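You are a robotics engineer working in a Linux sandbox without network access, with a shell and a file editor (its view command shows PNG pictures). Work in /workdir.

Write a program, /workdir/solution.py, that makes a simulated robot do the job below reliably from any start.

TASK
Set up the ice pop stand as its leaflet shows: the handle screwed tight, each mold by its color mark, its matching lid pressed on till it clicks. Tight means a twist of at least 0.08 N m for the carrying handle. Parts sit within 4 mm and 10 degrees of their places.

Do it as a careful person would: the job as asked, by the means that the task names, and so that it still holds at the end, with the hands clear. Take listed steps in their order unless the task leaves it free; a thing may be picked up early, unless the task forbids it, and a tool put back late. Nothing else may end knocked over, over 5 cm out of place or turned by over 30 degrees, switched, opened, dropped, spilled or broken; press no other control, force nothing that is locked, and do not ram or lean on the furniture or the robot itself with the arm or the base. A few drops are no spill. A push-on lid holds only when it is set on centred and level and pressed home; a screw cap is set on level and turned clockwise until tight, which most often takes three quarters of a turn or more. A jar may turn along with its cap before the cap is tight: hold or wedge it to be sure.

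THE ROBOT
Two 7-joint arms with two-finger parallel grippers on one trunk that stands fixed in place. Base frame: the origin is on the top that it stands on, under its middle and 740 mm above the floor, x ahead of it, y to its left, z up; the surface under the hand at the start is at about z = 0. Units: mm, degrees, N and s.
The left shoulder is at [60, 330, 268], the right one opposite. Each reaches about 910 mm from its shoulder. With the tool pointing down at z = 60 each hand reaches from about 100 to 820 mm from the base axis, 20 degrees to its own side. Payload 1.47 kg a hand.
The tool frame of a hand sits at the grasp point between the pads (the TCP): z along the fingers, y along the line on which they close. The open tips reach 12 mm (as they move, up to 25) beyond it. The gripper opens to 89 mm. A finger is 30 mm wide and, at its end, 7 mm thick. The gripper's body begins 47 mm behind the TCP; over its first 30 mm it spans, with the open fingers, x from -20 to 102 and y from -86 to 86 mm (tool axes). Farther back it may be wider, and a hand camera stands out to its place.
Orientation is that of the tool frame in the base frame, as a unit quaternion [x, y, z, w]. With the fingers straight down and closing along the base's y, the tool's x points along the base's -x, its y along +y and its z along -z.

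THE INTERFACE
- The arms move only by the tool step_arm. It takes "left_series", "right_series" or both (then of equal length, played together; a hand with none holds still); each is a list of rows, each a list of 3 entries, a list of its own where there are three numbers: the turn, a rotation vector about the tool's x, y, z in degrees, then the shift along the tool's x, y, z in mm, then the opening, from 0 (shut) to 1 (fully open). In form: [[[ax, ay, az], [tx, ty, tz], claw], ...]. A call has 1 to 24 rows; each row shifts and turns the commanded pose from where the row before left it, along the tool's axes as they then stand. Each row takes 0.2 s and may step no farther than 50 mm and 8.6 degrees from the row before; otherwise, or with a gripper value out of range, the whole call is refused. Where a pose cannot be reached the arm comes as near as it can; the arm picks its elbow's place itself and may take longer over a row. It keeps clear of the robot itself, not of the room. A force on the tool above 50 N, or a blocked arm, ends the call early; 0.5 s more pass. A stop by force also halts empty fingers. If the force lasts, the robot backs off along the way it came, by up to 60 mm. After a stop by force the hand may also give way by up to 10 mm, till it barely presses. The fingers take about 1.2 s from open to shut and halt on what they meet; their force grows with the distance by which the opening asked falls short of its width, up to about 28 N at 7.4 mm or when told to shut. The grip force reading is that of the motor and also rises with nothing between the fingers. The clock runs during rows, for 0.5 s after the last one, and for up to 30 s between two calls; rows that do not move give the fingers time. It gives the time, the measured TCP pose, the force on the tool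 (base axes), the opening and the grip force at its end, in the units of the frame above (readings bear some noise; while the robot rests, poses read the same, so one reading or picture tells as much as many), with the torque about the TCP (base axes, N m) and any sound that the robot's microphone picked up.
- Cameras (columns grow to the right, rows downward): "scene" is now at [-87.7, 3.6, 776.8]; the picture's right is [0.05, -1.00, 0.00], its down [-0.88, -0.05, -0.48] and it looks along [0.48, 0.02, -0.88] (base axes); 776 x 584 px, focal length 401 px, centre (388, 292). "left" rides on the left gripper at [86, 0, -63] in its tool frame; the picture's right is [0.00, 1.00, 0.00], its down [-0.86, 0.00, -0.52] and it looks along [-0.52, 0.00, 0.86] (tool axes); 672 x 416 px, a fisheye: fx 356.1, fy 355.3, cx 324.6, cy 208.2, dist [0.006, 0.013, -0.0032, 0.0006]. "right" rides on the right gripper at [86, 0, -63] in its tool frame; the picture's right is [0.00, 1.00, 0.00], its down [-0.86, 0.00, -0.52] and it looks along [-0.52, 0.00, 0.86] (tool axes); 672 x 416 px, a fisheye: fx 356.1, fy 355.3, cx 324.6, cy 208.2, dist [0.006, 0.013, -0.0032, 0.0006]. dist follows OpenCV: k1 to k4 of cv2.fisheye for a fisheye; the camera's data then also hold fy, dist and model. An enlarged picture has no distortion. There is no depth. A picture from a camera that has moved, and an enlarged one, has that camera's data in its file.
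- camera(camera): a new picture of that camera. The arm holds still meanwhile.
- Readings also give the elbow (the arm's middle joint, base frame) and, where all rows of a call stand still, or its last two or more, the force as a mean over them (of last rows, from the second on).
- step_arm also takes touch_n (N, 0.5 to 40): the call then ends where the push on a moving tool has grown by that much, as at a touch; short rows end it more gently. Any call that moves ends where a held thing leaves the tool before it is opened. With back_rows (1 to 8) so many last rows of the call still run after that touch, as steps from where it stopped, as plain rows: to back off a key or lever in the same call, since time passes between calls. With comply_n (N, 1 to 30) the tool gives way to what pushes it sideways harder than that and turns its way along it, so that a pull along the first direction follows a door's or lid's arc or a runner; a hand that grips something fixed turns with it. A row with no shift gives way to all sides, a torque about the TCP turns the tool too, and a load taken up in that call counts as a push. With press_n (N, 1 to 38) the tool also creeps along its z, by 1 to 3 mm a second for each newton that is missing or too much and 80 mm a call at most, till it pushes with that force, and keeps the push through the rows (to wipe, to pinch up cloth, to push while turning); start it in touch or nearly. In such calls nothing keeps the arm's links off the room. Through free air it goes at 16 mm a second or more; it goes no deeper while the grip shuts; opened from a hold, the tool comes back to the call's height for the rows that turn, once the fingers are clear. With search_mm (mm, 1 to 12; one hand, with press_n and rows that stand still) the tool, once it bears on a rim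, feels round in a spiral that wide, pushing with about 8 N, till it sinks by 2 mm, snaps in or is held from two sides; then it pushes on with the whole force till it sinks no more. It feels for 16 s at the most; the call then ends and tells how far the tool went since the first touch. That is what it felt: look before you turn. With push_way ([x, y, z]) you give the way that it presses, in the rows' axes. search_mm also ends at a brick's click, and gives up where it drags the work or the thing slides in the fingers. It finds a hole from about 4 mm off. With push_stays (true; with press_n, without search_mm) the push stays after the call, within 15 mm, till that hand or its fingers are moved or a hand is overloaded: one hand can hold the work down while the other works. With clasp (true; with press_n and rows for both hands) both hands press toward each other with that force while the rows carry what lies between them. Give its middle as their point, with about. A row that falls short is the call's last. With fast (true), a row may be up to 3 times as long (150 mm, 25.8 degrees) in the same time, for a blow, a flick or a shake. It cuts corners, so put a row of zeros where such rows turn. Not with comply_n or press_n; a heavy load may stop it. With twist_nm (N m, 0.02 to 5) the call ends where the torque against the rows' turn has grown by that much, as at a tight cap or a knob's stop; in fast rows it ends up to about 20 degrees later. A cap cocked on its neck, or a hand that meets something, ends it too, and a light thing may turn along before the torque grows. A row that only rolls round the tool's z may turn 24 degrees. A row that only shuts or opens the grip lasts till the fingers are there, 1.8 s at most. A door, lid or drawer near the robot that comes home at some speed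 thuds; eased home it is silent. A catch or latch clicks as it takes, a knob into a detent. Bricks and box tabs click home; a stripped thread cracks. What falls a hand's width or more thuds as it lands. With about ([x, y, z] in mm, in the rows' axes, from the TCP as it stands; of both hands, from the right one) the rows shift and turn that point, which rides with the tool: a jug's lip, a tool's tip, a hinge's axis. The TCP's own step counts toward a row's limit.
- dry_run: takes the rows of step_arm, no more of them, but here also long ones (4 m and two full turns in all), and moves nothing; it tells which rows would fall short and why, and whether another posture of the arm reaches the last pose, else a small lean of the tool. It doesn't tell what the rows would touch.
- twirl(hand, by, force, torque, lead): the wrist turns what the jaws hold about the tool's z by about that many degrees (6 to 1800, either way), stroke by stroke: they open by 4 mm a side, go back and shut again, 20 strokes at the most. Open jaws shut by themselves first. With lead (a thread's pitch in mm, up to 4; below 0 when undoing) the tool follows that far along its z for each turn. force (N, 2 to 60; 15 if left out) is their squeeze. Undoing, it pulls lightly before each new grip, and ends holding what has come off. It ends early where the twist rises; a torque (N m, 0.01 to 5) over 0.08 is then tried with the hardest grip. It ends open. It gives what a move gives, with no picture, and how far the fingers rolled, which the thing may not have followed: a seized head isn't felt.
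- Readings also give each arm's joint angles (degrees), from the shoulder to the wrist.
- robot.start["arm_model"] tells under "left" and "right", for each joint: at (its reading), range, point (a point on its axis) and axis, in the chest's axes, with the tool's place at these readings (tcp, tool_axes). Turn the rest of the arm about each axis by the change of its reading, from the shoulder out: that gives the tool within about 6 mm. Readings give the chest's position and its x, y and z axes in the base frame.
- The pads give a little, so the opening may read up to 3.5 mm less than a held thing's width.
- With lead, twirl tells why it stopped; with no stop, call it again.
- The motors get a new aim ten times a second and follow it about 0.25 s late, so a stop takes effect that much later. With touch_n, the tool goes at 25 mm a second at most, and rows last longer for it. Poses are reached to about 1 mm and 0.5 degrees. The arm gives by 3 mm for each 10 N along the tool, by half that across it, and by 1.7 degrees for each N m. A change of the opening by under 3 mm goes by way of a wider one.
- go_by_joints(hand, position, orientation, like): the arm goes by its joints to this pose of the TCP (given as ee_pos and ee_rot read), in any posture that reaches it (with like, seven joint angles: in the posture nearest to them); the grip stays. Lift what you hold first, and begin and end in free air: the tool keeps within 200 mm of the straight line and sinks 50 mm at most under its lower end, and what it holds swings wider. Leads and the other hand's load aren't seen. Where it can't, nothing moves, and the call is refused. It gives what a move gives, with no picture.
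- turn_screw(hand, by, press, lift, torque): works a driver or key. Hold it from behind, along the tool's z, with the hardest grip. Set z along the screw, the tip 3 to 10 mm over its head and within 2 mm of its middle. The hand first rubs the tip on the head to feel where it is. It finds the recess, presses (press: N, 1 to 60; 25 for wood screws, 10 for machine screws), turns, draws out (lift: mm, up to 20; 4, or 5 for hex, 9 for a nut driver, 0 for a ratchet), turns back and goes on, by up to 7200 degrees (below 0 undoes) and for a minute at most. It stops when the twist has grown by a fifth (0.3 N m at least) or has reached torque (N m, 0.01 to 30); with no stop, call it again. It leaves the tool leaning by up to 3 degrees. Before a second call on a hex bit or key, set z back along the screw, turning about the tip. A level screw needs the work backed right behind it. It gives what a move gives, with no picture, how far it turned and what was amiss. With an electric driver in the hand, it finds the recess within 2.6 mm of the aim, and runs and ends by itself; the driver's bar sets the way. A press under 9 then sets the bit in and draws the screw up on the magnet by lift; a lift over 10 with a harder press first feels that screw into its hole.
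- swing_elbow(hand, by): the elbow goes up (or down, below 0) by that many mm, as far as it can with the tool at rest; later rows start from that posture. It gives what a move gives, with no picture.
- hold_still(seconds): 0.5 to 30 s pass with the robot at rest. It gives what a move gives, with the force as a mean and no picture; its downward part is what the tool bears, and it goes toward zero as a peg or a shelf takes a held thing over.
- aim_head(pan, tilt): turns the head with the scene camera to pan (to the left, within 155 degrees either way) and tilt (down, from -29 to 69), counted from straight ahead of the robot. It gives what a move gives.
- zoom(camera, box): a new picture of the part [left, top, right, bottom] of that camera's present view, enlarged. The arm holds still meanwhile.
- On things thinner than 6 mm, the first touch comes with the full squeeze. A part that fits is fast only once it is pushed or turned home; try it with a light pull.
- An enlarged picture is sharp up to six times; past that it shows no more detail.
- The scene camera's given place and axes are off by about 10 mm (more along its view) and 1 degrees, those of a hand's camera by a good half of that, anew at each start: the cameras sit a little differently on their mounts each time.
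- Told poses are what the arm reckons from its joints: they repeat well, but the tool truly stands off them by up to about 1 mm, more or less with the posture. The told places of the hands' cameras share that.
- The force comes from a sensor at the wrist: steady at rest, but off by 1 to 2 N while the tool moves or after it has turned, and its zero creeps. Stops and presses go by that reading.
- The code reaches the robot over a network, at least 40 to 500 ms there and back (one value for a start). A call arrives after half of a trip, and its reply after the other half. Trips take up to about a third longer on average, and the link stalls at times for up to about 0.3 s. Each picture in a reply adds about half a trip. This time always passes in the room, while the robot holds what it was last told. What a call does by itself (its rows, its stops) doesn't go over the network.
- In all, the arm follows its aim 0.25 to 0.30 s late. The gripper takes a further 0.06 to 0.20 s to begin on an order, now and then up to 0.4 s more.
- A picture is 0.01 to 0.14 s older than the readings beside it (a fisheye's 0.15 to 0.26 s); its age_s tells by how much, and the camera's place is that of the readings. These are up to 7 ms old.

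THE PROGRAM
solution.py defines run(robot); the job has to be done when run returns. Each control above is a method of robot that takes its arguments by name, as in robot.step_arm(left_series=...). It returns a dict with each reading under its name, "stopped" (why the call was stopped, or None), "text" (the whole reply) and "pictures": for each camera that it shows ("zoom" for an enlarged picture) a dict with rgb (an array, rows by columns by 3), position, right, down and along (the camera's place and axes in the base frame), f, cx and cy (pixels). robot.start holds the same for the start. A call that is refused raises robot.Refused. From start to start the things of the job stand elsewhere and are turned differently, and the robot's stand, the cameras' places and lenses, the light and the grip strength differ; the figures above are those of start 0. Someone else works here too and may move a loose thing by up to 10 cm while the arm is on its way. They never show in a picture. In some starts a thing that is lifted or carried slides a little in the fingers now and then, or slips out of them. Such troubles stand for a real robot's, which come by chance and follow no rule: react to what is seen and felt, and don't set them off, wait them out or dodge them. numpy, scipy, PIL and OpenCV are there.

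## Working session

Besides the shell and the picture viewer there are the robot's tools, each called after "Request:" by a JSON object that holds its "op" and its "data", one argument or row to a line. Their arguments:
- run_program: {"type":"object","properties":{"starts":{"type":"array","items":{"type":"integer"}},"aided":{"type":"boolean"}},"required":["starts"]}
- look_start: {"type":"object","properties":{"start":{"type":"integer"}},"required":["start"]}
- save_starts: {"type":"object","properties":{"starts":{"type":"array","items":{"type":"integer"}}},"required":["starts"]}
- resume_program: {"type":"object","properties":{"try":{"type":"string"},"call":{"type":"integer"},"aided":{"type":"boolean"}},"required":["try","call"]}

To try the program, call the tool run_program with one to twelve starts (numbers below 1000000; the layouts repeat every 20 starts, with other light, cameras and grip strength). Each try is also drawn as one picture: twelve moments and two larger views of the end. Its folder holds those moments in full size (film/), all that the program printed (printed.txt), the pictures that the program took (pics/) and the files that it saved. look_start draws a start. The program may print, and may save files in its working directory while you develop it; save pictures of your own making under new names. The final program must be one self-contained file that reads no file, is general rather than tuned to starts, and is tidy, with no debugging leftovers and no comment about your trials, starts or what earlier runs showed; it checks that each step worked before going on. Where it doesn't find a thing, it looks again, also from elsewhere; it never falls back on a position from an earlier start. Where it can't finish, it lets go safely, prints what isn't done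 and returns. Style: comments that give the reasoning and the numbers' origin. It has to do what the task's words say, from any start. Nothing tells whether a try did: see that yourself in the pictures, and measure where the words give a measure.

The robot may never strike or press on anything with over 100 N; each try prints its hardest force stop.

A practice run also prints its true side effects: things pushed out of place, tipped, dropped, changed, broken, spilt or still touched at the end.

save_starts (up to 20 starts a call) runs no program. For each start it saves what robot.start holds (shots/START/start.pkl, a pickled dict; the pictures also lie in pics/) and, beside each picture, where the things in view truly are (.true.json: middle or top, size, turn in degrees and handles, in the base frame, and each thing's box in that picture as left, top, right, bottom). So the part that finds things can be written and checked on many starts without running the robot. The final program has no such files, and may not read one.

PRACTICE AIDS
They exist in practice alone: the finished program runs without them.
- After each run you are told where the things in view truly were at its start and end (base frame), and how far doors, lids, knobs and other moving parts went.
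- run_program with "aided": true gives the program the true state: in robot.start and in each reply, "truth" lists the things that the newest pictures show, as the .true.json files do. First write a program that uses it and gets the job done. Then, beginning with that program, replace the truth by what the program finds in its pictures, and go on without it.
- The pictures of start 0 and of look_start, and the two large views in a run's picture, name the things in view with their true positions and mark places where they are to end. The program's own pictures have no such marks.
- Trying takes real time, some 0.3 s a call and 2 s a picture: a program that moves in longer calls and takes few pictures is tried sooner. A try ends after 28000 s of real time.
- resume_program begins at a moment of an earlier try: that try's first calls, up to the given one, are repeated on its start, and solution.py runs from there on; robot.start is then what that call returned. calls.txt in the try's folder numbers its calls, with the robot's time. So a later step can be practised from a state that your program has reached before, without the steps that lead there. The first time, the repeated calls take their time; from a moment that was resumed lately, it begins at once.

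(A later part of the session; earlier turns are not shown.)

View /workdir/pics/a.png

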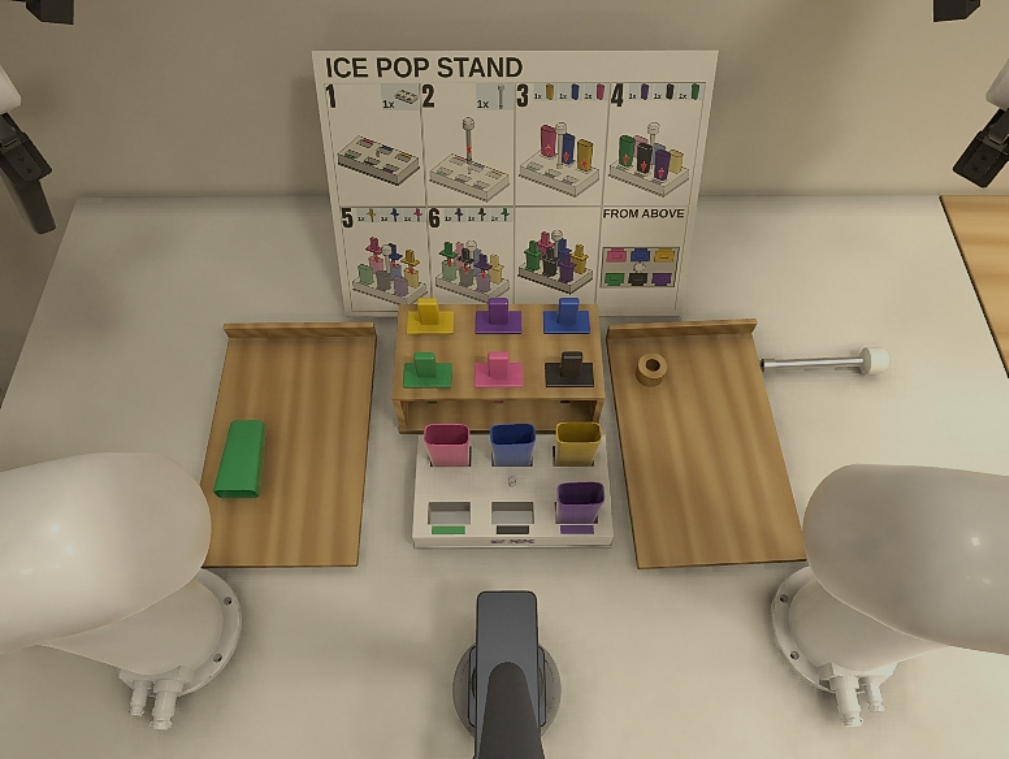

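```bash
cd /workdir && wc -l src/*.py && cat src/10_geometry.py src/20_shapes.py
```

```text
  144 src/10_geometry.py
   83 src/20_shapes.py
  306 src/30_vision.py
  145 src/40_arm.py
  192 src/50_rig.py
  357 src/60_survey.py
  156 src/70_plan.py
  329 src/80_job.py
 1712 total
import functools
import itertools
import re

import cv2
import numpy as np
from scipy.optimize import least_squares, linear_sum_assignment
from scipy.spatial.transform import Rotation

# ---------------------------------------------------------------------------
# Poses: 4 x 4 matrices; mm and degrees throughout
# ---------------------------------------------------------------------------


def shift(x=0.0, y=0.0, z=0.0):
    pose = np.eye(4)
    pose[:3, 3] = x, y, z
    return pose


def turn(x=0.0, y=0.0, z=0.0):
    """A turn by the rotation vector (x, y, z)."""
    pose = np.eye(4)
    pose[:3, :3] = cv2.Rodrigues(np.radians([x, y, z]))[0]
    return pose


def inverse(pose):
    return np.linalg.inv(pose)


def carry(pose, points):
    """Points given in a pose's own frame, in the frame that the pose is given in."""
    return np.asarray(points, float) @ pose[:3, :3].T + pose[:3, 3]


def rotation_vector(matrix):
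    return Rotation.from_matrix(matrix[:3, :3]).as_rotvec(degrees=True)


def nudge(pose, change, pivot=None):
    """The pose shifted by change[:3] and turned by change[3:] about a pivot, in the outer axes."""
    pivot = pose[:3, 3] if pivot is None else pivot
    return shift(*(pivot + change[:3])) @ turn(*change[3:]) @ shift(*-pivot) @ pose


def heading(pose):
    """How far a pose is turned about the vertical, read off its y axis."""
    return np.degrees(np.arctan2(-pose[0, 1], pose[1, 1]))


def angle_between(a, b):
    return np.degrees(np.arctan2(np.linalg.norm(np.cross(a, b)), np.dot(a, b)))


def distance(a, b):
    return np.linalg.norm(a[:3, 3] - b[:3, 3])


def misturn(a, b):
    return np.degrees(np.arccos(np.clip((np.sum(a[:3, :3] * b[:3, :3]) - 1) / 2, -1, 1)))


def pointing_down(yaw=0.0, lean=0.0):
    """The tool from above. At yaw 0 its camera is on the -x side; it leans toward the camera."""
    return turn(z=yaw) @ turn(y=180.0 - lean)


def glide(start, goal, shares, extra_roll=0.0):
    """Poses at these shares of the way: z swings the short way while the tool rolls about it."""
    swing = np.cross(start[:3, 2], goal[:3, 2])
    swing *= angle_between(start[:3, 2], goal[:3, 2]) / (np.linalg.norm(swing) + 1e-12)
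    roll = heading(inverse(turn(*swing) @ start) @ goal) + extra_roll
    poses = np.array([turn(*(s * swing)) @ start @ turn(z=s * roll) for s in shares])
    poses[:, :3, 3] = start[:3, 3] + np.outer(shares, goal[:3, 3] - start[:3, 3])
    return poses


def stepped(start, corners, stride, twist=8.0):
    """Poses from the start through the corners, at most stride mm and twist degrees apart."""
    poses = []
    for corner in corners:
        size = max(distance(start, corner) / stride, misturn(start, corner) / twist)
        count = max(1, int(np.ceil(size)))
        poses.extend(glide(start, corner, np.arange(1, count + 1) / count))
        start = corner
    return poses


def grid(step, x=0.0, y=0.0, z=0.0):
    """All shifts, in steps, of up to x, y and z either way."""
    return np.array(list(itertools.product(*[np.arange(-(r // step), r // step + 1) * step for r in (x, y, z)])))


# A box is the matrix that takes the cube from -1 to 1 onto it, so pose @ box moves it.

def box(x, y, z):
    """The box between these limits."""
    limits = np.array([x, y, z], float)
    return shift(*limits.mean(1)) @ np.diag([*np.ptp(limits, axis=1) / 2, 1.0])


def beam(a, b, half_width):
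    """A square beam from point a to point b that reaches on past both by most of its half width."""
    length = np.linalg.norm(b - a)
    lean = np.cross((0, 0, 1), b - a)
    lean *= angle_between((0, 0, 1), b - a) / (np.linalg.norm(lean) + 1e-12)
    across = -half_width, half_width
    return shift(*a) @ turn(*lean) @ box(across, across, (-0.8 * half_width, length + 0.8 * half_width))


def lowest(boxes):
    return (boxes[..., 2, 3] - np.abs(boxes[..., 2, :3]).sum(-1)).min()


def gap(some, others, enough=40.0):
    """The least room between two sets of boxes, by separating axes; below 0 where they overlap."""
    some, others = np.reshape(some, (-1, 4, 4)), np.reshape(others, (-1, 4, 4))
    apart = others[None, :, :3, 3] - some[:, None, :3, 3]
    extent = np.abs(some[:, None, :3, :3]).sum(3) + np.abs(others[None, :, :3, :3]).sum(3)
    i, j = np.nonzero((np.abs(apart) - extent).max(2) < enough)
    if not len(i):
        return enough
    a, b = some[i, :3, :3].transpose(0, 2, 1), others[j, :3, :3].transpose(0, 2, 1)
    axes = np.concatenate([a, b, np.cross(a[:, :, None], b[:, None]).reshape(-1, 9, 3)], 1)
    length = np.linalg.norm(axes, axis=2)
    room = (np.abs(np.einsum("pak,pk->pa", axes, apart[i, j]))
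            - np.abs(axes @ np.concatenate([a, b], 1).transpose(0, 2, 1)).sum(2))
    return min(enough, np.where(length > 1e-3, room / (length + 1e-9), -np.inf).max(1).min())


def blocked(eye, points, boxes):
    """Which points a box hides from the eye. A box that a point merely rests on does not count."""
    if not len(boxes) or not len(points):
        return np.zeros(len(points), bool)
    into = inverse(np.asarray(boxes))
    origin = (into[:, :3, :3] @ eye + into[:, :3, 3])[:, None]
    way = (points - eye) @ into[:, :3, :3].transpose(0, 2, 1) + 1e-12
    low, high = (-1 - origin) / way, (1 - origin) / way
    enter, leave = np.minimum(low, high).max(2), np.maximum(low, high).min(2)
    end = 1 - 4.0 / np.linalg.norm(points - eye, axis=1)
    return ((enter < leave) & (enter > 0) & (enter < end)).any(0)


# ---------------------------------------------------------------------------
# The parts, measured in close-up pictures. Each has z up as it is fitted, y along its width
# and x across it.
# ---------------------------------------------------------------------------

LEAFLET_ORDER = ("yellow", "blue", "pink", "purple", "black", "green")

STAND_TOP = 37.0        # the stand's frame is in the middle of its top face
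SLOT_DEPTH = 29.5
STUD_HEIGHT = 12.0
SEATS = [(row, column) for row in (1, -1) for column in (-1, 0, 1)]
SEAT_PITCH = 66.0
SLOT_ROW = 32.0
MARK_ROW = 50.5
MOLD_LENGTH = 85.0      # a mold's frame is in the middle of its rim
STICK_LENGTH = 62.0     # a lid's frame is under its plate
PLUG_LENGTH = 6.0
TAB_TOP = 44.0
HANDLE_LENGTH = 143.0   # the handle's frame is in the mouth of its socket
BOARD_TOP = 10.0
RACK_TOP = 80.0
RACK_PLACES = [(row * 34.0, column * 76.0) for row in (1, -1) for column in (-1, 0, 1)]


def piece(power, *levels):
    """Points of a convex piece through superellipses, each (z, size in x, size in y).

    The power is 2 for a round piece; the higher it is, the sharper are the corners.
    """
    angles = np.radians(np.arange(0, 360, 11.25))
    ring = np.stack([np.cos(angles), np.sin(angles)], 1).round(9)
    ring = np.sign(ring) * np.abs(ring) ** (2 / power)
    return np.concatenate([np.c_[ring * (x / 2, y / 2), np.full(len(ring), z)] for z, x, y in levels])


# What the cameras look for: lists of convex pieces. Of the stand, these are its colour marks.
SHAPES = {
    "stand": [piece(200, (0, 9, 34)) + (row * MARK_ROW, column * SEAT_PITCH, 0) for row, column in SEATS],
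    "mold": [piece(5, (0, 23.6, 45.6), (-83, 19.6, 37.6), (-MOLD_LENGTH, 16.5, 34.5))],
    "lid": [piece(30, (0, 28, 50), (1.3, 30, 52), (2.7, 30, 52), (4, 28, 50)),
            piece(8, (4, 10, 22), (42, 10, 22), (43.4, 8.8, 20.8), (TAB_TOP, 6, 18)),
            piece(200, (0, 17.5, 35), (-4, 17.5, 35), (-PLUG_LENGTH, 13.5, 31)),
            piece(200, (-PLUG_LENGTH, 3, 11), (-59, 3, 11), (-STICK_LENGTH, 1.5, 6))],
    "handle": [piece(2, (0, 16, 16), (13, 16, 16), (14, 14, 14)),
               piece(2, (14, 12, 12), (117, 12, 12)),
               piece(2, (117, 24, 24), (121, 32, 32), (138, 32, 32), (HANDLE_LENGTH, 24, 24))],
}
SLOTS = [piece(200, (0, 24, 44)) + (row * SLOT_ROW, column * SEAT_PITCH, 0) for row, column in SEATS]

# What the hands keep clear of: boxes. Four of them make an octagon round the handle's knob.
SOLIDS = {
    "stand": np.array([box((-60, 60), (-105, 105), (-STAND_TOP, 0))]),
    "mold": np.array([box((-12, 12), (-23, 23), (-42, 0)), box((-11, 11), (-21, 21), (-MOLD_LENGTH, -42))]),
    "lid": np.array([box((-15, 15), (-26, 26), (0, 4)), box((-5, 5), (-11, 11), (4, TAB_TOP)),
                     box((-9, 9), (-18, 18), (-PLUG_LENGTH, 0)), box((-2, 2), (-6, 6), (-STICK_LENGTH, 0))]),
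    "handle": np.array([box((-7, 7), (-7, 7), (0, 117))]
                       + [turn(z=a) @ box((-16, 16), (-6.7, 6.7), (117, HANDLE_LENGTH)) for a in range(0, 180, 45)]),
}
MIDDLES = {"stand": 0.0, "mold": -MOLD_LENGTH / 2, "lid": 4.0, "handle": 85.0}   # along z, as seen

CLUTTER = box((-200, 900), (-900, 900), (-40, 33))  # the table, and the boards with their rails
PILLAR = [box((-52, 52), (-52, 52), (0, 60)), box((-100, 78), (-30, 30), (55, 112)),
          box((-60, 28), (-22, 22), (100, 800))]    # foot, plate and pole under the robot's head
# In the frame of the rack's six places. The leaflet leans back from right behind the rack.
RACK = box((-65, 75), (-115, 115), (-RACK_TOP, 0))
LEAFLET = shift(75, 0, -RACK_TOP) @ turn(y=26) @ box((0, 100), (-280, 280), (0, 310))


class Part:
    """A part: where it is, and whether it is fitted."""

    def __init__(self, kind, colour):
        self.kind, self.colour = kind, colour
        self.name = f"{colour} {kind}" if colour in LEAFLET_ORDER else kind
        self.shape, self.solid = SHAPES[kind], SOLIDS[kind]
        self.pose = None        # None while it is lost
        self.home = None        # where it was last picked up
        self.fitted = False

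    def middle(self, pose=None):
        return carry(self.pose if pose is None else pose, (0, 0, MIDDLES[self.kind]))
```

```bash
cd /workdir && cat src/30_vision.py
```

```text
# ---------------------------------------------------------------------------
# Vision: a known shape is searched for by the contrast along its outline, then fitted to edges
# ---------------------------------------------------------------------------

# Hue and saturation after white balance. Wood and grey are there to compete with the parts.
TINTS = {name: saturation * np.exp(1j * np.radians(hue)) for name, hue, saturation in (
    ("yellow", 47, 0.88), ("blue", 227, 0.72), ("pink", 333, 0.58), ("purple", 268, 0.61),
    ("green", 133, 0.61), ("wood", 34, 0.53), ("shaded wood", 29, 0.66), ("grey", 0, 0.0))}
DARK = 0.36             # black parts show about 0.23 of white, shaded white 0.5 and more


def white_of(rgb):
    """A camera's colour for white: the bright, pale, unclipped pixels (table, stand, wall)."""
    pixels = rgb[::3, ::3].reshape(-1, 3).astype(np.float32)
    top = pixels.max(1)
    pale = pixels[(pixels.min(1) > 0.55 * top) & (top < 250)]
    return np.median(pale[pale.sum(1) >= np.percentile(pale.sum(1), 60)], 0)


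def sample(image, uv):
    """Interpolated values of an image at an array (rows, columns, 2) of pixel positions."""
    return cv2.remap(image, uv.astype(np.float32) - 0.5, None, cv2.INTER_LINEAR,
                     borderMode=cv2.BORDER_REPLICATE)


class View:
    """A picture with its camera. The mount is the frame in which the camera's error is constant."""

    def __init__(self, picture, mount, white, error, hands=()):
        self.picture, self.mount = picture, mount
        balanced = picture["rgb"].astype(np.float32) / white
        self.image = cv2.GaussianBlur(balanced, (0, 0), 0.7)
        # A lens blurs light, not pixel values: only with the gamma undone does an edge keep its place.
        self.light = cv2.GaussianBlur(balanced ** 2.2, (0, 0), 0.7)
        self.hands = list(hands)    # boxes round the robot's hands as they stood
        self.maps = {}
        self.correct(error)

    def correct(self, error):
        """Put the camera where it truly is: off its told place by a shift and a turn."""
        told = np.array([self.picture[axis] for axis in ("right", "down", "along")])
        self.origin = self.picture["position"] + self.mount @ error[:3]
        self.axes = told @ turn(*(self.mount @ error[3:]))[:3, :3].T

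    def project(self, points):
        lens = self.picture
        x, y, z = np.moveaxis((points - self.origin) @ self.axes.T, -1, 0)
        if lens.get("model") == "fisheye":
            radius = np.hypot(x, y) + 1e-9
            angle = np.arctan2(radius, z)
            scale = angle * np.polyval([*lens["dist"][::-1], 1.0], angle ** 2) / radius
        else:
            scale = 1.0 / np.maximum(z, 1.0)
        return np.stack([lens["cx"] + lens["f"] * x * scale,
                         lens["cy"] + lens.get("fy", lens["f"]) * y * scale], -1)

    def slopes(self, points):
        """Pixels per mm that each point moves along the base's axes: (points, 2, 3)."""
        here = self.project(points)
        return np.stack([self.project(points + 0.1 * axis) - here for axis in np.eye(3)], -1) / 0.1

    def pixels_per_mm(self, point):
        return self.picture["f"] / np.linalg.norm(point - self.origin)

    def shows(self, uv, border=4):
        """Which pixel positions are in the picture."""
        return ((uv > border) & (uv < np.array(self.image.shape[1::-1]) - border)).all(-1)

    def tint(self):
        """Hue and saturation as one complex number. In the darkest pixels they are mostly grain."""
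        hue, saturation, value = cv2.split(cv2.cvtColor(self.image, cv2.COLOR_RGB2HSV))
        return saturation * value / (value + 0.02) * np.exp(1j * np.radians(hue))

    def likeness(self, colour, blur=0.0):
        """For each pixel, from 0 to 1, how surely it is of this colour. "any" is any of the six
        but black, which slots and shadows look like too."""
        if ("any", 0.0) not in self.maps:
            votes = {name: np.exp(-np.abs(self.tint - tint) ** 2 / 0.04) for name, tint in TINTS.items()}
            votes["black"] = votes["grey"] / (1 + np.exp(np.minimum((self.image.max(2) - DARK) / 0.04, 30)))
            total = sum(votes[name] for name in TINTS) + 1e-9
            for name in LEAFLET_ORDER:
                self.maps[name, 0.0] = (votes[name] / total).astype(np.float32)
            self.maps["any", 0.0] = sum(self.maps[name, 0.0] for name in LEAFLET_ORDER if name != "black")
        blur = round(float(blur), 1)
        if (colour, blur) not in self.maps:
            sharp = self.image if colour is None else self.maps[colour, 0.0]
            self.maps[colour, blur] = cv2.GaussianBlur(sharp, (0, 0), blur) if blur else sharp
        return self.maps[colour, blur]

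    def tinge(self, colour):
        """Like likeness, but it fades only slowly where glare washes the colour out, as on edges."""
        if colour not in self.maps:
            if colour == "any":
                tinge = np.max([self.tinge(name) for name in LEAFLET_ORDER], 0)
            elif colour == "black":
                tinge = np.minimum(1, 2.8 * (DARK + 0.2 - self.image.max(2))) - 1.5 * np.abs(self.tint)
            else:
                ratio = self.tint / TINTS[colour]
                tinge = np.minimum(1, ratio.real) - 1.6 * np.abs(ratio.imag)
            self.maps[colour] = np.maximum(tinge, self.likeness(colour)).astype(np.float32)
        return self.maps[colour]


class Finder:
    """Looks for one shape in some views; boxes in the way hide parts of its outline."""

    def __init__(self, views, shape, colour, in_the_way=()):
        self.views, self.shape, self.colour = views, shape, colour
        self.in_the_way = list(in_the_way)

    def outline(self, view, pose, spacing):
        """Points on the silhouette that nothing hides, their pixels and outward normals, and how
        many points the whole silhouette has."""
        pieces = [carry(pose, points) for points in self.shape]
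        # Hulls are taken in a flat picture aimed at the shape, where straight edges stay straight.
        ahead = np.concatenate(pieces).mean(0) - view.origin
        ahead /= np.linalg.norm(ahead)
        side = np.cross(view.axes[1], ahead)
        basis = np.array([side, np.cross(ahead, side), ahead])

        def flatten(points):
            x = (points - view.origin) @ basis.T
            return view.picture["f"] * x[:, :2] / np.maximum(x[:, 2:], 1.0)

        hulls = []
        for points in pieces:
            ring = cv2.convexHull(flatten(points).astype(np.float32), returnPoints=False).ravel()
            hulls.append(points[np.append(ring, ring[0])])
        rims = [flatten(hull) for hull in hulls]
        points, ways, owners = [], [], []
        for own, (hull, rim) in enumerate(zip(hulls, rims)):
            run = np.append(0, np.cumsum(np.hypot(*np.diff(rim, axis=0).T)))
            at = np.arange(min(spacing, run[-1]) / 2, run[-1], spacing)
            points.append(np.stack([np.interp(at, run, hull[:, i]) for i in range(3)], 1))
            ways.append(np.diff(hull, axis=0)[np.searchsorted(run, at, "right") - 1])
            owners.append(np.full(len(at), own))
        points, ways, owners = map(np.concatenate, (points, ways, owners))
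        flat, outer = flatten(points), np.ones(len(points), bool)
        for own, rim in enumerate(rims):
            edge, off = np.diff(rim, axis=0), flat[:, None] - rim[:-1]
            depth = (edge[:, 0] * off[..., 1] - edge[:, 1] * off[..., 0]) / (np.hypot(*edge.T) + 1e-9)
            outer &= (owners == own) | (depth.min(1) < -1.5)
        seen = outer & ~blocked(view.origin, points, self.in_the_way + view.hands)
        points, ways = points[seen], ways[seen]
        uv = view.project(points)
        along = view.project(points + 0.1 * ways / np.linalg.norm(ways, axis=1)[:, None]) - uv
        normals = along[:, ::-1] * (1, -1) / (np.hypot(*along.T)[:, None] + 1e-12)
        return points, uv, normals, outer.sum()

    def contrast(self, view, pose, offsets, step):
        """How well the outline parts the shape from its ground, for each of many small shifts:
        the sums over its points, and how many count."""
        scale = view.pixels_per_mm(pose[:3, 3])
        points, uv, normals, whole = self.outline(view, pose, 4.0 * scale)
        if not len(points):
            return np.zeros((2, len(offsets)))
        uv = uv + (offsets @ view.slopes(points).reshape(-1, 3).T).reshape(len(offsets), -1, 2)
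        reach = max(1.5, 0.6 * step * scale)
        image = view.likeness(self.colour, 0.5 * round(reach))
        across = sample(image, uv - reach * normals) - sample(image, uv + reach * normals)
        if self.colour is None:
            # White and steel have no colour of their own: any clean edge along the outline
            # counts, however faint, but print and wood grain, which also change along it, do not.
            way = 1.5 * reach * normals[:, ::-1] * (1, -1)
            along = np.linalg.norm(sample(image, uv - way) - sample(image, uv + way), axis=2)
            across = np.linalg.norm(across, axis=2)
            across = (across - along) / (across + along + 0.04)
        seen = view.shows(uv)
        # A mostly hidden outline must not win on the strength of a few points.
        return np.array([(across * seen).sum(1), np.maximum(seen.sum(1), 0.5 * whole)])

    def search(self, seeds, offsets, step):
        """The best shift of each seed pose, as (score, pose), the best first."""
        found = []
        for seed in seeds:
            total, count = sum(self.contrast(view, seed, offsets, step) for view in self.views)
            score = total / np.maximum(count, 1)
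            found.append((float(score.max()), shift(*offsets[score.argmax()]) @ seed))
        return sorted(found, key=lambda item: -item[0])

    def edges(self, view, pose, reach):
        """The picture's edges within reach (pixels) of the outline: the outline's points and
        normals, the pixels matched, and how clear each match is (0 to 1)."""
        points, uv, normals, _ = self.outline(view, pose, 3.0)
        seen = view.shows(uv)
        points, uv, normals = points[seen], uv[seen], normals[seen]
        if not len(points):
            return points, normals, uv, np.zeros(0)
        scale, reach = view.pixels_per_mm(pose[:3, 3]), int(np.ceil(reach))
        deep = int(max(3, 3.5 * scale))     # glossy parts mirror their ground for 3 mm from the outline
        lines = uv[:, None] + np.arange(-reach - deep, reach + 4)[:, None] * normals[:, None]
        way = max(1.0, 0.4 * scale) * normals[:, None, ::-1] * (1, -1)

        def profile(image):
            return np.mean([sample(image, lines + side * way) for side in (-2, -1, 0, 1, 2)], 0)

        def at(values, offset):
            return values[:, deep + offset:deep + offset + 2 * reach + 1]

        def slope(values, offset):
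            return np.linalg.norm(at(values, offset + 1) - at(values, offset - 1), axis=2)

        light, strength = profile(view.light), slope(profile(view.image), 0)
        before, here, after = [slope(light, offset) for offset in (-1, 0, 1)]
        clear = strength / (strength + 0.04) * (here >= before) * (here > after)
        if self.colour is not None:
            tinge = profile(view.tinge(self.colour))
            inside = np.max([at(tinge, -2), at(tinge, -3), np.mean([at(tinge, -k) for k in range(2, deep + 1)], 0)], 0)
            clear *= np.sqrt(np.clip(2.0 * (inside - np.minimum(at(tinge, 2), at(tinge, 3))) - 0.1, 0, 1))
            clear *= strength ** 2 / (strength ** 2 + 0.03 ** 2)
        offsets = np.arange(-reach, reach + 1)
        best = np.arange(len(points)), (clear * np.exp(-0.5 * (offsets / (reach + 1.0)) ** 2)).argmax(1)
        bend = np.minimum(before[best] - 2 * here[best] + after[best], -1e-6)
        offset = offsets[best[1]] + np.clip(0.5 * (before[best] - after[best]) / bend, -0.5, 0.5)
        return points, normals, uv + offset[:, None] * normals, clear[best]

    def fit(self, guess, spread, frame=None, reach=4.0):
        """Fit a pose to the edges: (support, pose).

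        spread tells how far the guess may be off, in mm along and degrees about the axes of a
        frame (by default the base's axes at the guess); reach, how far off (mm) edges are looked
        for at first.
        """
        frame = shift(*guess[:3, 3]) if frame is None else frame
        pivot, axes = frame[:3, 3], np.kron(np.eye(2), frame[:3, :3])
        stiffness = axes @ np.diag(1.0 / np.square(spread)) @ axes.T
        change, pose = np.zeros(6), guess
        for share in (1.0, 1.0, 0.7, 0.7, 0.5, 0.35, 0.25, 0.0):
            matrix, pull = stiffness.copy(), -stiffness @ change
            for view in self.views:
                scale = view.pixels_per_mm(pivot)
                # Neighbouring points err together: 8 mm of outline make one measure, which is
                # good to 0.25 mm and a thousandth of the distance.
                trust = 3.0 / (8 * scale) / (scale * (0.25 + np.linalg.norm(pivot - view.origin) / 1000)) ** 2
                pixels = max(2.0, 0.8 * scale, share * reach * scale)
                points, normals, found, clear = self.edges(view, pose, pixels)
                if len(points):
                    miss = ((found - view.project(points)) * normals).sum(1)
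                    slope = np.einsum("pi,pij->pj", normals, view.slopes(points))
                    slope = np.hstack([slope, np.radians(np.cross(points - pivot - change[:3], slope))])
                    weight = trust * clear / (1 + (miss / (0.4 * pixels)) ** 2)
                    matrix += slope.T @ (weight[:, None] * slope)
                    pull += slope.T @ (weight * miss)
            change += np.linalg.solve(matrix, pull)
            pose = nudge(guess, change, pivot)
        return self.support(pose), pose

    def support(self, pose):
        """The share of the outline in view that has an edge within 1 mm, or 1.5 pixels."""
        hits = [[]]
        for view in self.views:
            near = max(1.5, view.pixels_per_mm(pose[:3, 3]))
            points, _, found, clear = self.edges(view, pose, near + 0.5)
            hits.append((np.linalg.norm(found - view.project(points), axis=1) < near) & (clear > 0.3))
        hits = np.concatenate(hits)
        return hits.sum() / max(len(hits), 40)

    def best(self, seeds, offsets, step, spread, frame=None, tries=2):
        """Search, then fit the best few: (support, pose)."""
        found = self.search(seeds, offsets, step)[:tries]
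        return max((self.fit(pose, spread, frame, max(3.0, step)) for _, pose in found), key=lambda item: item[0])


def calibrate(views, sightings, stand, spread):
    """A camera's error from its views of the stand's marks: (error, stand's pose, worst slack).

    sightings holds the stand as each view alone shows it; spread, how far the stand may be off
    in x, y, z and heading. Each view gets some slack, since the arm stands up to 1 mm off.
    """
    marks, matches = Finder(views, SHAPES["stand"], "any"), []
    for view, sighting in zip(views, sightings):
        points, normals, found, clear = marks.edges(view, sighting, 2.0)
        good = clear > 0.3
        matches.append((carry(inverse(sighting), points[good]), normals[good], found[good]))

    def placed(values):
        return nudge(stand, np.array([*values[6:9], 0, 0, values[9]]))

    def misses(values):
        slack = values[10:].reshape(-1, 3)
        # What is expected beforehand: the mount within 8 mm and 0.7 degrees, the arm within 0.5 mm.
        rows = [values[:3] / 8.0, values[3:6] / 0.7, values[6:10] / spread, slack.ravel() / 0.5]
        for view, off, (points, normals, found) in zip(views, slack, matches):
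            view.correct(values[:6])
            miss = ((view.project(carry(placed(values), points) + off) - found) * normals).sum(1)
            rows.append(miss / 2.0)
        return np.concatenate(rows)

    values = least_squares(misses, np.zeros(10 + 3 * len(views))).x
    misses(values)
    return values[:6], placed(values), np.abs(values[10:]).max()


def patches(view, colour, points, in_the_way, count):
    """The middles of the largest patches of a colour on a map of points 4 mm apart."""
    uv = view.project(points)
    seen = view.shows(uv) & ~blocked(view.origin, points.reshape(-1, 3), in_the_way + view.hands).reshape(uv.shape[:2])
    amount = cv2.GaussianBlur(sample(view.likeness(colour, 1.0), uv) * seen, (0, 0), 2.5)
    found = []
    while len(found) < count and amount.max() > 0.2:
        found.append(points[np.unravel_index(amount.argmax(), amount.shape)])
        amount[np.linalg.norm(points - found[-1], axis=2) < 40] = 0
    return found
```

```bash
cd /workdir && cat src/40_arm.py src/50_rig.py
```

```text
# ---------------------------------------------------------------------------
# The robot: its arms' joints and bodies, its moves and its cameras
# ---------------------------------------------------------------------------

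FULLY_OPEN = 88.7
PAD_MIDDLE = 8.0        # along the tool's z
CAMERA_IN_TOOL = np.array([86.0, 0.0, -63.0])
CAMERA_PITCH = 31.2     # between the tool's z and the camera's view


class Trouble(Exception):
    """A step did not work out."""


def fingertip(opening):
    """How far the tips reach beyond the TCP: 26 mm at most, as the fingers swing on 55 mm links."""
    return 26 - 55 + np.sqrt(55 ** 2 - (opening / 2 - 9.5) ** 2)


def hand_boxes(opening):
    """The hand in the tool's frame, as measured in pictures from the other hand; pads first."""
    half, tip = opening / 2, fingertip(opening)
    finger = [box((-16, 16), (half, half + 7), (tip - 40, tip)),
              box((-8, 8), (half, half + 13), (tip - 50, tip - 9)),
              shift(0, half + 15, tip - 43) @ turn(x=-40) @ box((-7, 7), (0, 44), (-20, 0)),
              box((-7, 7), (0, min(half + 50, 86)), (-85, -47))]
    body = [box((-20, 28), (-51, 51), (-80, -47)), box((-28, 32), (-51, 51), (-112, -80)),
            box((-37, 37), (-51, 51), (-150, -112)),
            box((-56, -34), (-17, 17), (-118, -81)),    # plug housing
            box((70, 108), (-16, 16), (-99, -60)),      # camera
            box((30, 95), (-16, 16), (-127, -92)),      # its bracket
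            box((-42, 42), (-42, 42), (-290, -150))]    # last link of the arm
    return np.array([turn(z=side) @ part for part in finger for side in (0, 180)] + body)


def viewpoint(point, yaw, slant, away):
    """The tool pose whose camera looks at a point from so far away, slanting from the vertical."""
    pose = pointing_down(yaw, slant - CAMERA_PITCH)
    sight = turn(y=-CAMERA_PITCH)[:3, 2]
    return shift(*point) @ pose @ shift(*-(CAMERA_IN_TOOL + away * sight))


class Camera:
    """A camera with what has been learned of it: its white and its mount's error."""

    def __init__(self, robot, name, picture, mount):
        self.robot, self.name = robot, name
        self.white, self.error = white_of(picture["rgb"]), np.zeros(6)
        self.first, self.first_mount = View(picture, mount[:3, :3], self.white, self.error), mount

    def take(self, mount, hands, points=None):
        """A view; given points, it is enlarged to the part of the picture that holds them."""
        if points is None:
            picture = self.robot.camera(camera=self.name)["pictures"][self.name]
        else:
            self.first.correct(self.error)
            uv = self.first.project(carry(self.first_mount @ inverse(mount), points))
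            size = np.array(self.first.image.shape[1::-1])
            low = np.clip(uv.min(0) - 8, 0, size - 80)
            high = np.clip(uv.max(0) + 8, low + 70, size - 1)
            reply = self.robot.zoom(camera=self.name, box=[int(v) for v in (*low, *high)])
            picture = reply["pictures"]["zoom"]
        return View(picture, mount[:3, :3], self.white, self.error, hands)


class Arm:
    """One arm: its readings, what it holds, and a model of its joints."""

    def __init__(self, start, side):
        self.side, self.sign = side, 1 if side == "left" else -1
        self.load = None            # the part that it holds,
        self.hold = None            # that part's pose in the tool's frame,
        self.held_width = None      # and the opening that it is held with
        self.read(start)
        self.opening = self.width   # as last asked for
        model = start["arm_model"][side]
        chest = shift(*start["chest position"])
        chest[:3, :3] = np.transpose(start["chest axes"])
        self.zero, self.range = np.array(model["at"]), np.array(model["range"])
        self.points = carry(chest, model["point"])
        self.axes = model["axis"] @ chest[:3, :3].T
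        self.axes /= np.linalg.norm(self.axes, axis=1)[:, None]
        self.tool = chest @ shift(*model["tcp"]) @ turn(*rotation_vector(np.transpose(model["tool_axes"])))
        self.twists = np.zeros((7, 4, 4))
        self.twists[:, :3, :3] = np.cross(np.eye(3), self.axes[:, None])
        self.twists[:, :3, 3] = np.cross(self.points, self.axes)
        # At rest the hand is out at its side, clear of the other arm and of the head's view.
        self.rest = shift(400, 420 * self.sign, 320) @ pointing_down(135 * self.sign)
        self.rest_joints = self.solve(self.rest, np.array([-15.0, -25, 0, 125, 0, 80, -60]))

    def read(self, reply):
        self.pose = shift(*reply[f"{self.side}_ee_pos"])
        self.pose[:3, :3] = Rotation.from_quat(reply[f"{self.side}_ee_rot"]).as_matrix()
        self.joints = np.array(reply[f"{self.side}_joint angles"])
        self.width = reply[f"{self.side}_grip_width"]
        self.force = np.array(reply[f"{self.side}_wrist_force"])
        if self.load:
            self.load.pose = self.pose @ self.hold

    def forward(self, joints):
        """The tool's pose, and a point on each joint's axis and that axis."""
        angles = np.radians(joints - self.zero)[:, None, None]
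        turns = np.eye(4) + np.sin(angles) * self.twists + (1 - np.cos(angles)) * self.twists @ self.twists
        chain = np.array(list(itertools.accumulate(turns, np.matmul)))
        points = np.einsum("jik,jk->ji", chain[:, :3, :3], self.points) + chain[:, :3, 3]
        return chain[-1] @ self.tool, points, np.einsum("jik,jk->ji", chain[:, :3, :3], self.axes)

    def solve(self, goal, joints):
        """Joint angles for a pose by least steps from the given ones, as the robot takes them."""
        for _ in range(40):
            tool, points, axes = self.forward(joints)
            turning = cv2.Rodrigues(goal[:3, :3] @ tool[:3, :3].T)[0].ravel()
            miss = np.append((goal[:3, 3] - tool[:3, 3]) / 300, turning)    # 300 mm weigh as a radian
            if np.abs(miss).max() < 2e-3:
                return joints
            slopes = np.vstack([np.cross(axes, tool[:3, 3] - points).T / 300, axes.T])
            step = slopes.T @ np.linalg.solve(slopes @ slopes.T + 1e-3 * np.eye(6), miss)
            joints = joints + np.degrees(step) * min(1, 0.3 / np.abs(step).max())
        return None

    def follow(self, poses, joints, spare=4.0):
        """The joint angles along a path; None if one jumps or runs to within spare of its limit."""
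        track = []
        for pose in poses:
            after = self.solve(pose, joints)
            if after is None or np.abs(after - joints).max() > 25:
                return None
            room = [np.minimum(q - self.range[:, 0], self.range[:, 1] - q) for q in (joints, after)]
            if ((room[1] < spare) & (room[1] < room[0] - 0.3)).any():
                return None
            track.append(after)
            joints = after
        return track

    def links(self, joints):
        """Boxes round the upper arm, the forearm and the wrist."""
        tool, points, _ = self.forward(joints)
        shoulder, elbow, wrist = points[[1, 3, 5]]
        return [beam(shoulder, elbow, 65), beam(elbow, wrist, 60), beam(wrist, carry(tool, (0, 0, -247)), 50)]

    def hand(self):
        """Boxes round the hand as it stands."""
        return list(self.pose @ hand_boxes(self.width))


SPARE_JOINTS = np.array([12, 12, 12, 9, 12, 12, 16])    # degrees that plans leave for corrections


class Rig:
    """Both arms and the three cameras, with moves that keep clear of all that is known."""

    def __init__(self, robot):
        self.robot = robot
        self.arms = [Arm(robot.start, side) for side in ("left", "right")]
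        self.cameras = {arm.side: Camera(robot, arm.side, robot.start["pictures"][arm.side], arm.pose)
                        for arm in self.arms}
        self.parts, self.fixtures = [], []
        self.clicks = 0     # how many the microphone has picked up
        self.call("aim_head", pan=0.0, tilt=62.0)   # the middle of the work is then mid-picture
        self.cameras["scene"] = Camera(robot, "scene", robot.camera(camera="scene")["pictures"]["scene"], np.eye(4))

    def other(self, arm):
        return self.arms[arm is self.arms[0]]

    def call(self, control, **arguments):
        try:
            reply = getattr(self.robot, control)(**arguments)
        except self.robot.Refused as refusal:
            raise Trouble(f"{control} was refused: {refusal}") from None
        for arm in self.arms:
            arm.read(reply)
        self.clicks += bool(re.search("heard:.*(snap|click)", reply["text"]))
        return reply

    def look(self, arm=None, points=None):
        """A view from a hand's camera or, without an arm, from the head."""
        hands = [part for each in self.arms for part in each.hand()]
        if arm is None:
            links = [part for each in self.arms for part in each.links(each.joints)]
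            return self.cameras["scene"].take(np.eye(4), hands + links, points)
        return self.cameras[arm.side].take(arm.pose, arm.hand()[:6] + self.other(arm).hand(), points)

    # -- Keeping clear

    def things(self, but=()):
        """Boxes round the known things."""
        return self.fixtures + [solid for part in self.parts if part.pose is not None and part not in but
                                for solid in part.pose @ part.solid]

    def hand_room(self, poses, opening, but=(), load=None, floor=None):
        """The least gap between a hand at these poses, with its load's boxes, and the things.

        Given a floor, the fingers may reach down to it; else they too stay above the clutter.
        """
        hand = np.array(poses)[:, None] @ hand_boxes(opening)
        things = self.things(but) + PILLAR
        room = min(gap(hand, things), gap(hand if floor is None else hand[:, 4:], CLUTTER))
        if floor is not None and lowest(hand) < floor:
            return -1.0
        if load is not None:
            room = min(room, gap(np.array(poses)[:, None] @ load, things))
        return room

    def arm_room(self, arm, poses, track, other_pose=None, other_joints=None):
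        """The least gap between an arm along a path and the other arm, or its links and the things."""
        other = self.other(arm)
        if other_pose is None:
            other_pose, other_joints = other.pose, other.joints
        links = np.array([arm.links(joints) for joints in track])
        hand = np.array(poses)[:, None] @ hand_boxes(arm.width)
        other_links, other_hand = other.links(other_joints), list(other_pose @ hand_boxes(other.width))
        # The joint model is good to 6 mm, and the robot's elbow strays some more from my guess.
        return min(gap(links, other_links + other_hand + self.things([arm.load])) - 15,
                   gap(hand, other_links) - 15, gap(hand, other_hand))

    def reach(self, arm, poses):
        """The joint angles along these poses when the arm comes to them from its rest; or None."""
        for extra_roll in (0, 360, -360):
            track = arm.follow(self.leg(arm.rest, poses[0], extra_roll), arm.rest_joints, spare=SPARE_JOINTS)
            track = track and arm.follow(poses, track[-1], spare=SPARE_JOINTS)
            if track:
                return track
        return None

    @staticmethod
    def leg(start, goal, extra_roll):
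        """A straight way in rows of at most 40 mm and 8 degrees."""
        fine = glide(start, goal, (0.05,), extra_roll)[0]
        count = max(1, int(np.ceil(20 * max(distance(start, fine) / 40, misturn(start, fine) / 8))))
        return list(glide(start, goal, np.arange(1, count + 1) / count, extra_roll))

    def route(self, arm, goal, wanted=18.0):
        """Poses that take a hand to a goal in free air: straight, or else up, across and down."""
        load = arm.hold @ arm.load.solid if arm.load else None

        def room(poses):
            return self.hand_room(poses, max(arm.width, arm.opening), [arm.load], load)

        def raised(pose, height):
            return shift(z=max(0.0, height - pose[2, 3])) @ pose

        wanted = min(wanted, room([arm.pose]) - 1, room([goal]) - 1)
        aside = np.array([340.0, 240 * arm.sign, 340])
        best = -np.inf, None
        for height, turn_aside in ((0, None), (220, None), (280, None), (350, None), (300, 0), (300, 1)):
            first, last = raised(arm.pose, height), raised(goal, height)
            for extra_roll in (0, 360, -360):
                if turn_aside is None:
                    across = self.leg(first, last, extra_roll)
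                else:   # All turning is done before or after a stop out at the arm's own side.
                    via = (first, last)[turn_aside].copy()
                    via[:3, 3] = aside
                    across = (self.leg(first, via, extra_roll * turn_aside)
                              + self.leg(via, last, extra_roll * (1 - turn_aside)))
                poses = (stepped(arm.pose, [first], 30) if distance(arm.pose, first) else []) + across
                poses += stepped(last, [goal], 30) if distance(last, goal) else []
                track = arm.follow(poses, arm.joints, spare=5.0)
                if track:
                    spare = min(room(stepped(arm.pose, poses, 15, 5)) - wanted, self.arm_room(arm, poses, track) - 3)
                    if spare >= 0:
                        return poses
                    best = max(best, (spare, poses), key=lambda item: item[0])
                    break
        if best[0] < min(0.0, 5 - wanted):
            raise Trouble(f"the {arm.side} arm has no clear way")
        return best[1]

    # -- Moving

    def play(self, arm, poses, **options):
        """Play poses as rows, and a still one so that a picture finds the arm at rest.

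        Gives the last reply; only a touch that was asked for may end the rows early.
        """
        poses = list(poses) + ([] if options else [poses[-1]])
        for begin in range(0, len(poses), 24):
            rows, before = [], arm.pose
            for pose in poses[begin:begin + 24]:
                step = inverse(before) @ pose
                turning = rotation_vector(step)
                turning *= min(1.0, 8.55 / (np.linalg.norm(turning) + 1e-9))
                rows.append([turning.tolist(), step[:3, 3].tolist(), min(1.0, arm.opening / FULLY_OPEN)])
                before = before @ shift(*step[:3, 3]) @ turn(*turning)
            reply = self.call("step_arm", **{f"{arm.side}_series": rows}, **options)
            self.check_load(arm)
            if options and reply["stopped"]:
                break
            if not options and (distance(arm.pose, before) > 6 or misturn(arm.pose, before) > 4):
                raise Trouble(f"the {arm.side} arm fell short: {reply['stopped']}")
        return reply

    def check_load(self, arm):
        """Fingers that have shut further get time to shut fully, which shows that they are empty."""
        if arm.load and arm.width < max(1.5, arm.held_width - 2):
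            self.call("hold_still", seconds=1.0)
            arm.held_width = arm.width
            if arm.width < 1.5:
                part, arm.load = arm.load, None
                part.pose = None
                raise Trouble(f"the {part.name} slipped out of the {arm.side} hand")

    def move(self, arm, *corners):
        """Straight from corner to corner."""
        self.play(arm, stepped(arm.pose, corners, 20))

    def feel(self, arm, *corners, force=6.0, stride=5.0):
        """The same, slowly, till a touch; gives how far from the last corner that ended."""
        self.play(arm, stepped(arm.pose, corners, stride), touch_n=force)
        return distance(arm.pose, corners[-1])

    def ease(self, arm, *corners):
        """Slowly through a tight place where nothing should touch."""
        if self.feel(arm, *corners) > 4:
            raise Trouble(f"something is in the way of the {arm.side} hand")

    def travel(self, arm, goal):
        """Through free air; by way of the rest if the joints have wandered too far for that."""
        try:
            poses = self.route(arm, goal)
        except Trouble:
            self.retire(arm, always=True)
            poses = self.route(arm, goal)
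        self.play(arm, poses)

    def grip(self, arm, opening):
        arm.opening = opening
        self.call("step_arm", **{f"{arm.side}_series": [[[0, 0, 0], [0, 0, 0], min(1.0, opening / FULLY_OPEN)]]})

    def retire(self, arm, always=False):
        """Take an arm to its rest, and its elbow back up if it has wandered."""
        if distance(arm.pose, arm.rest) > 10:
            self.play(arm, self.route(arm, arm.rest))
        if np.abs(arm.joints - arm.rest_joints).max() > (3 if always else 12):
            self.call("go_by_joints", hand=arm.side, position=arm.rest[:3, 3].tolist(), like=arm.rest_joints.tolist(),
                      orientation=Rotation.from_matrix(arm.rest[:3, :3]).as_quat().tolist())
```

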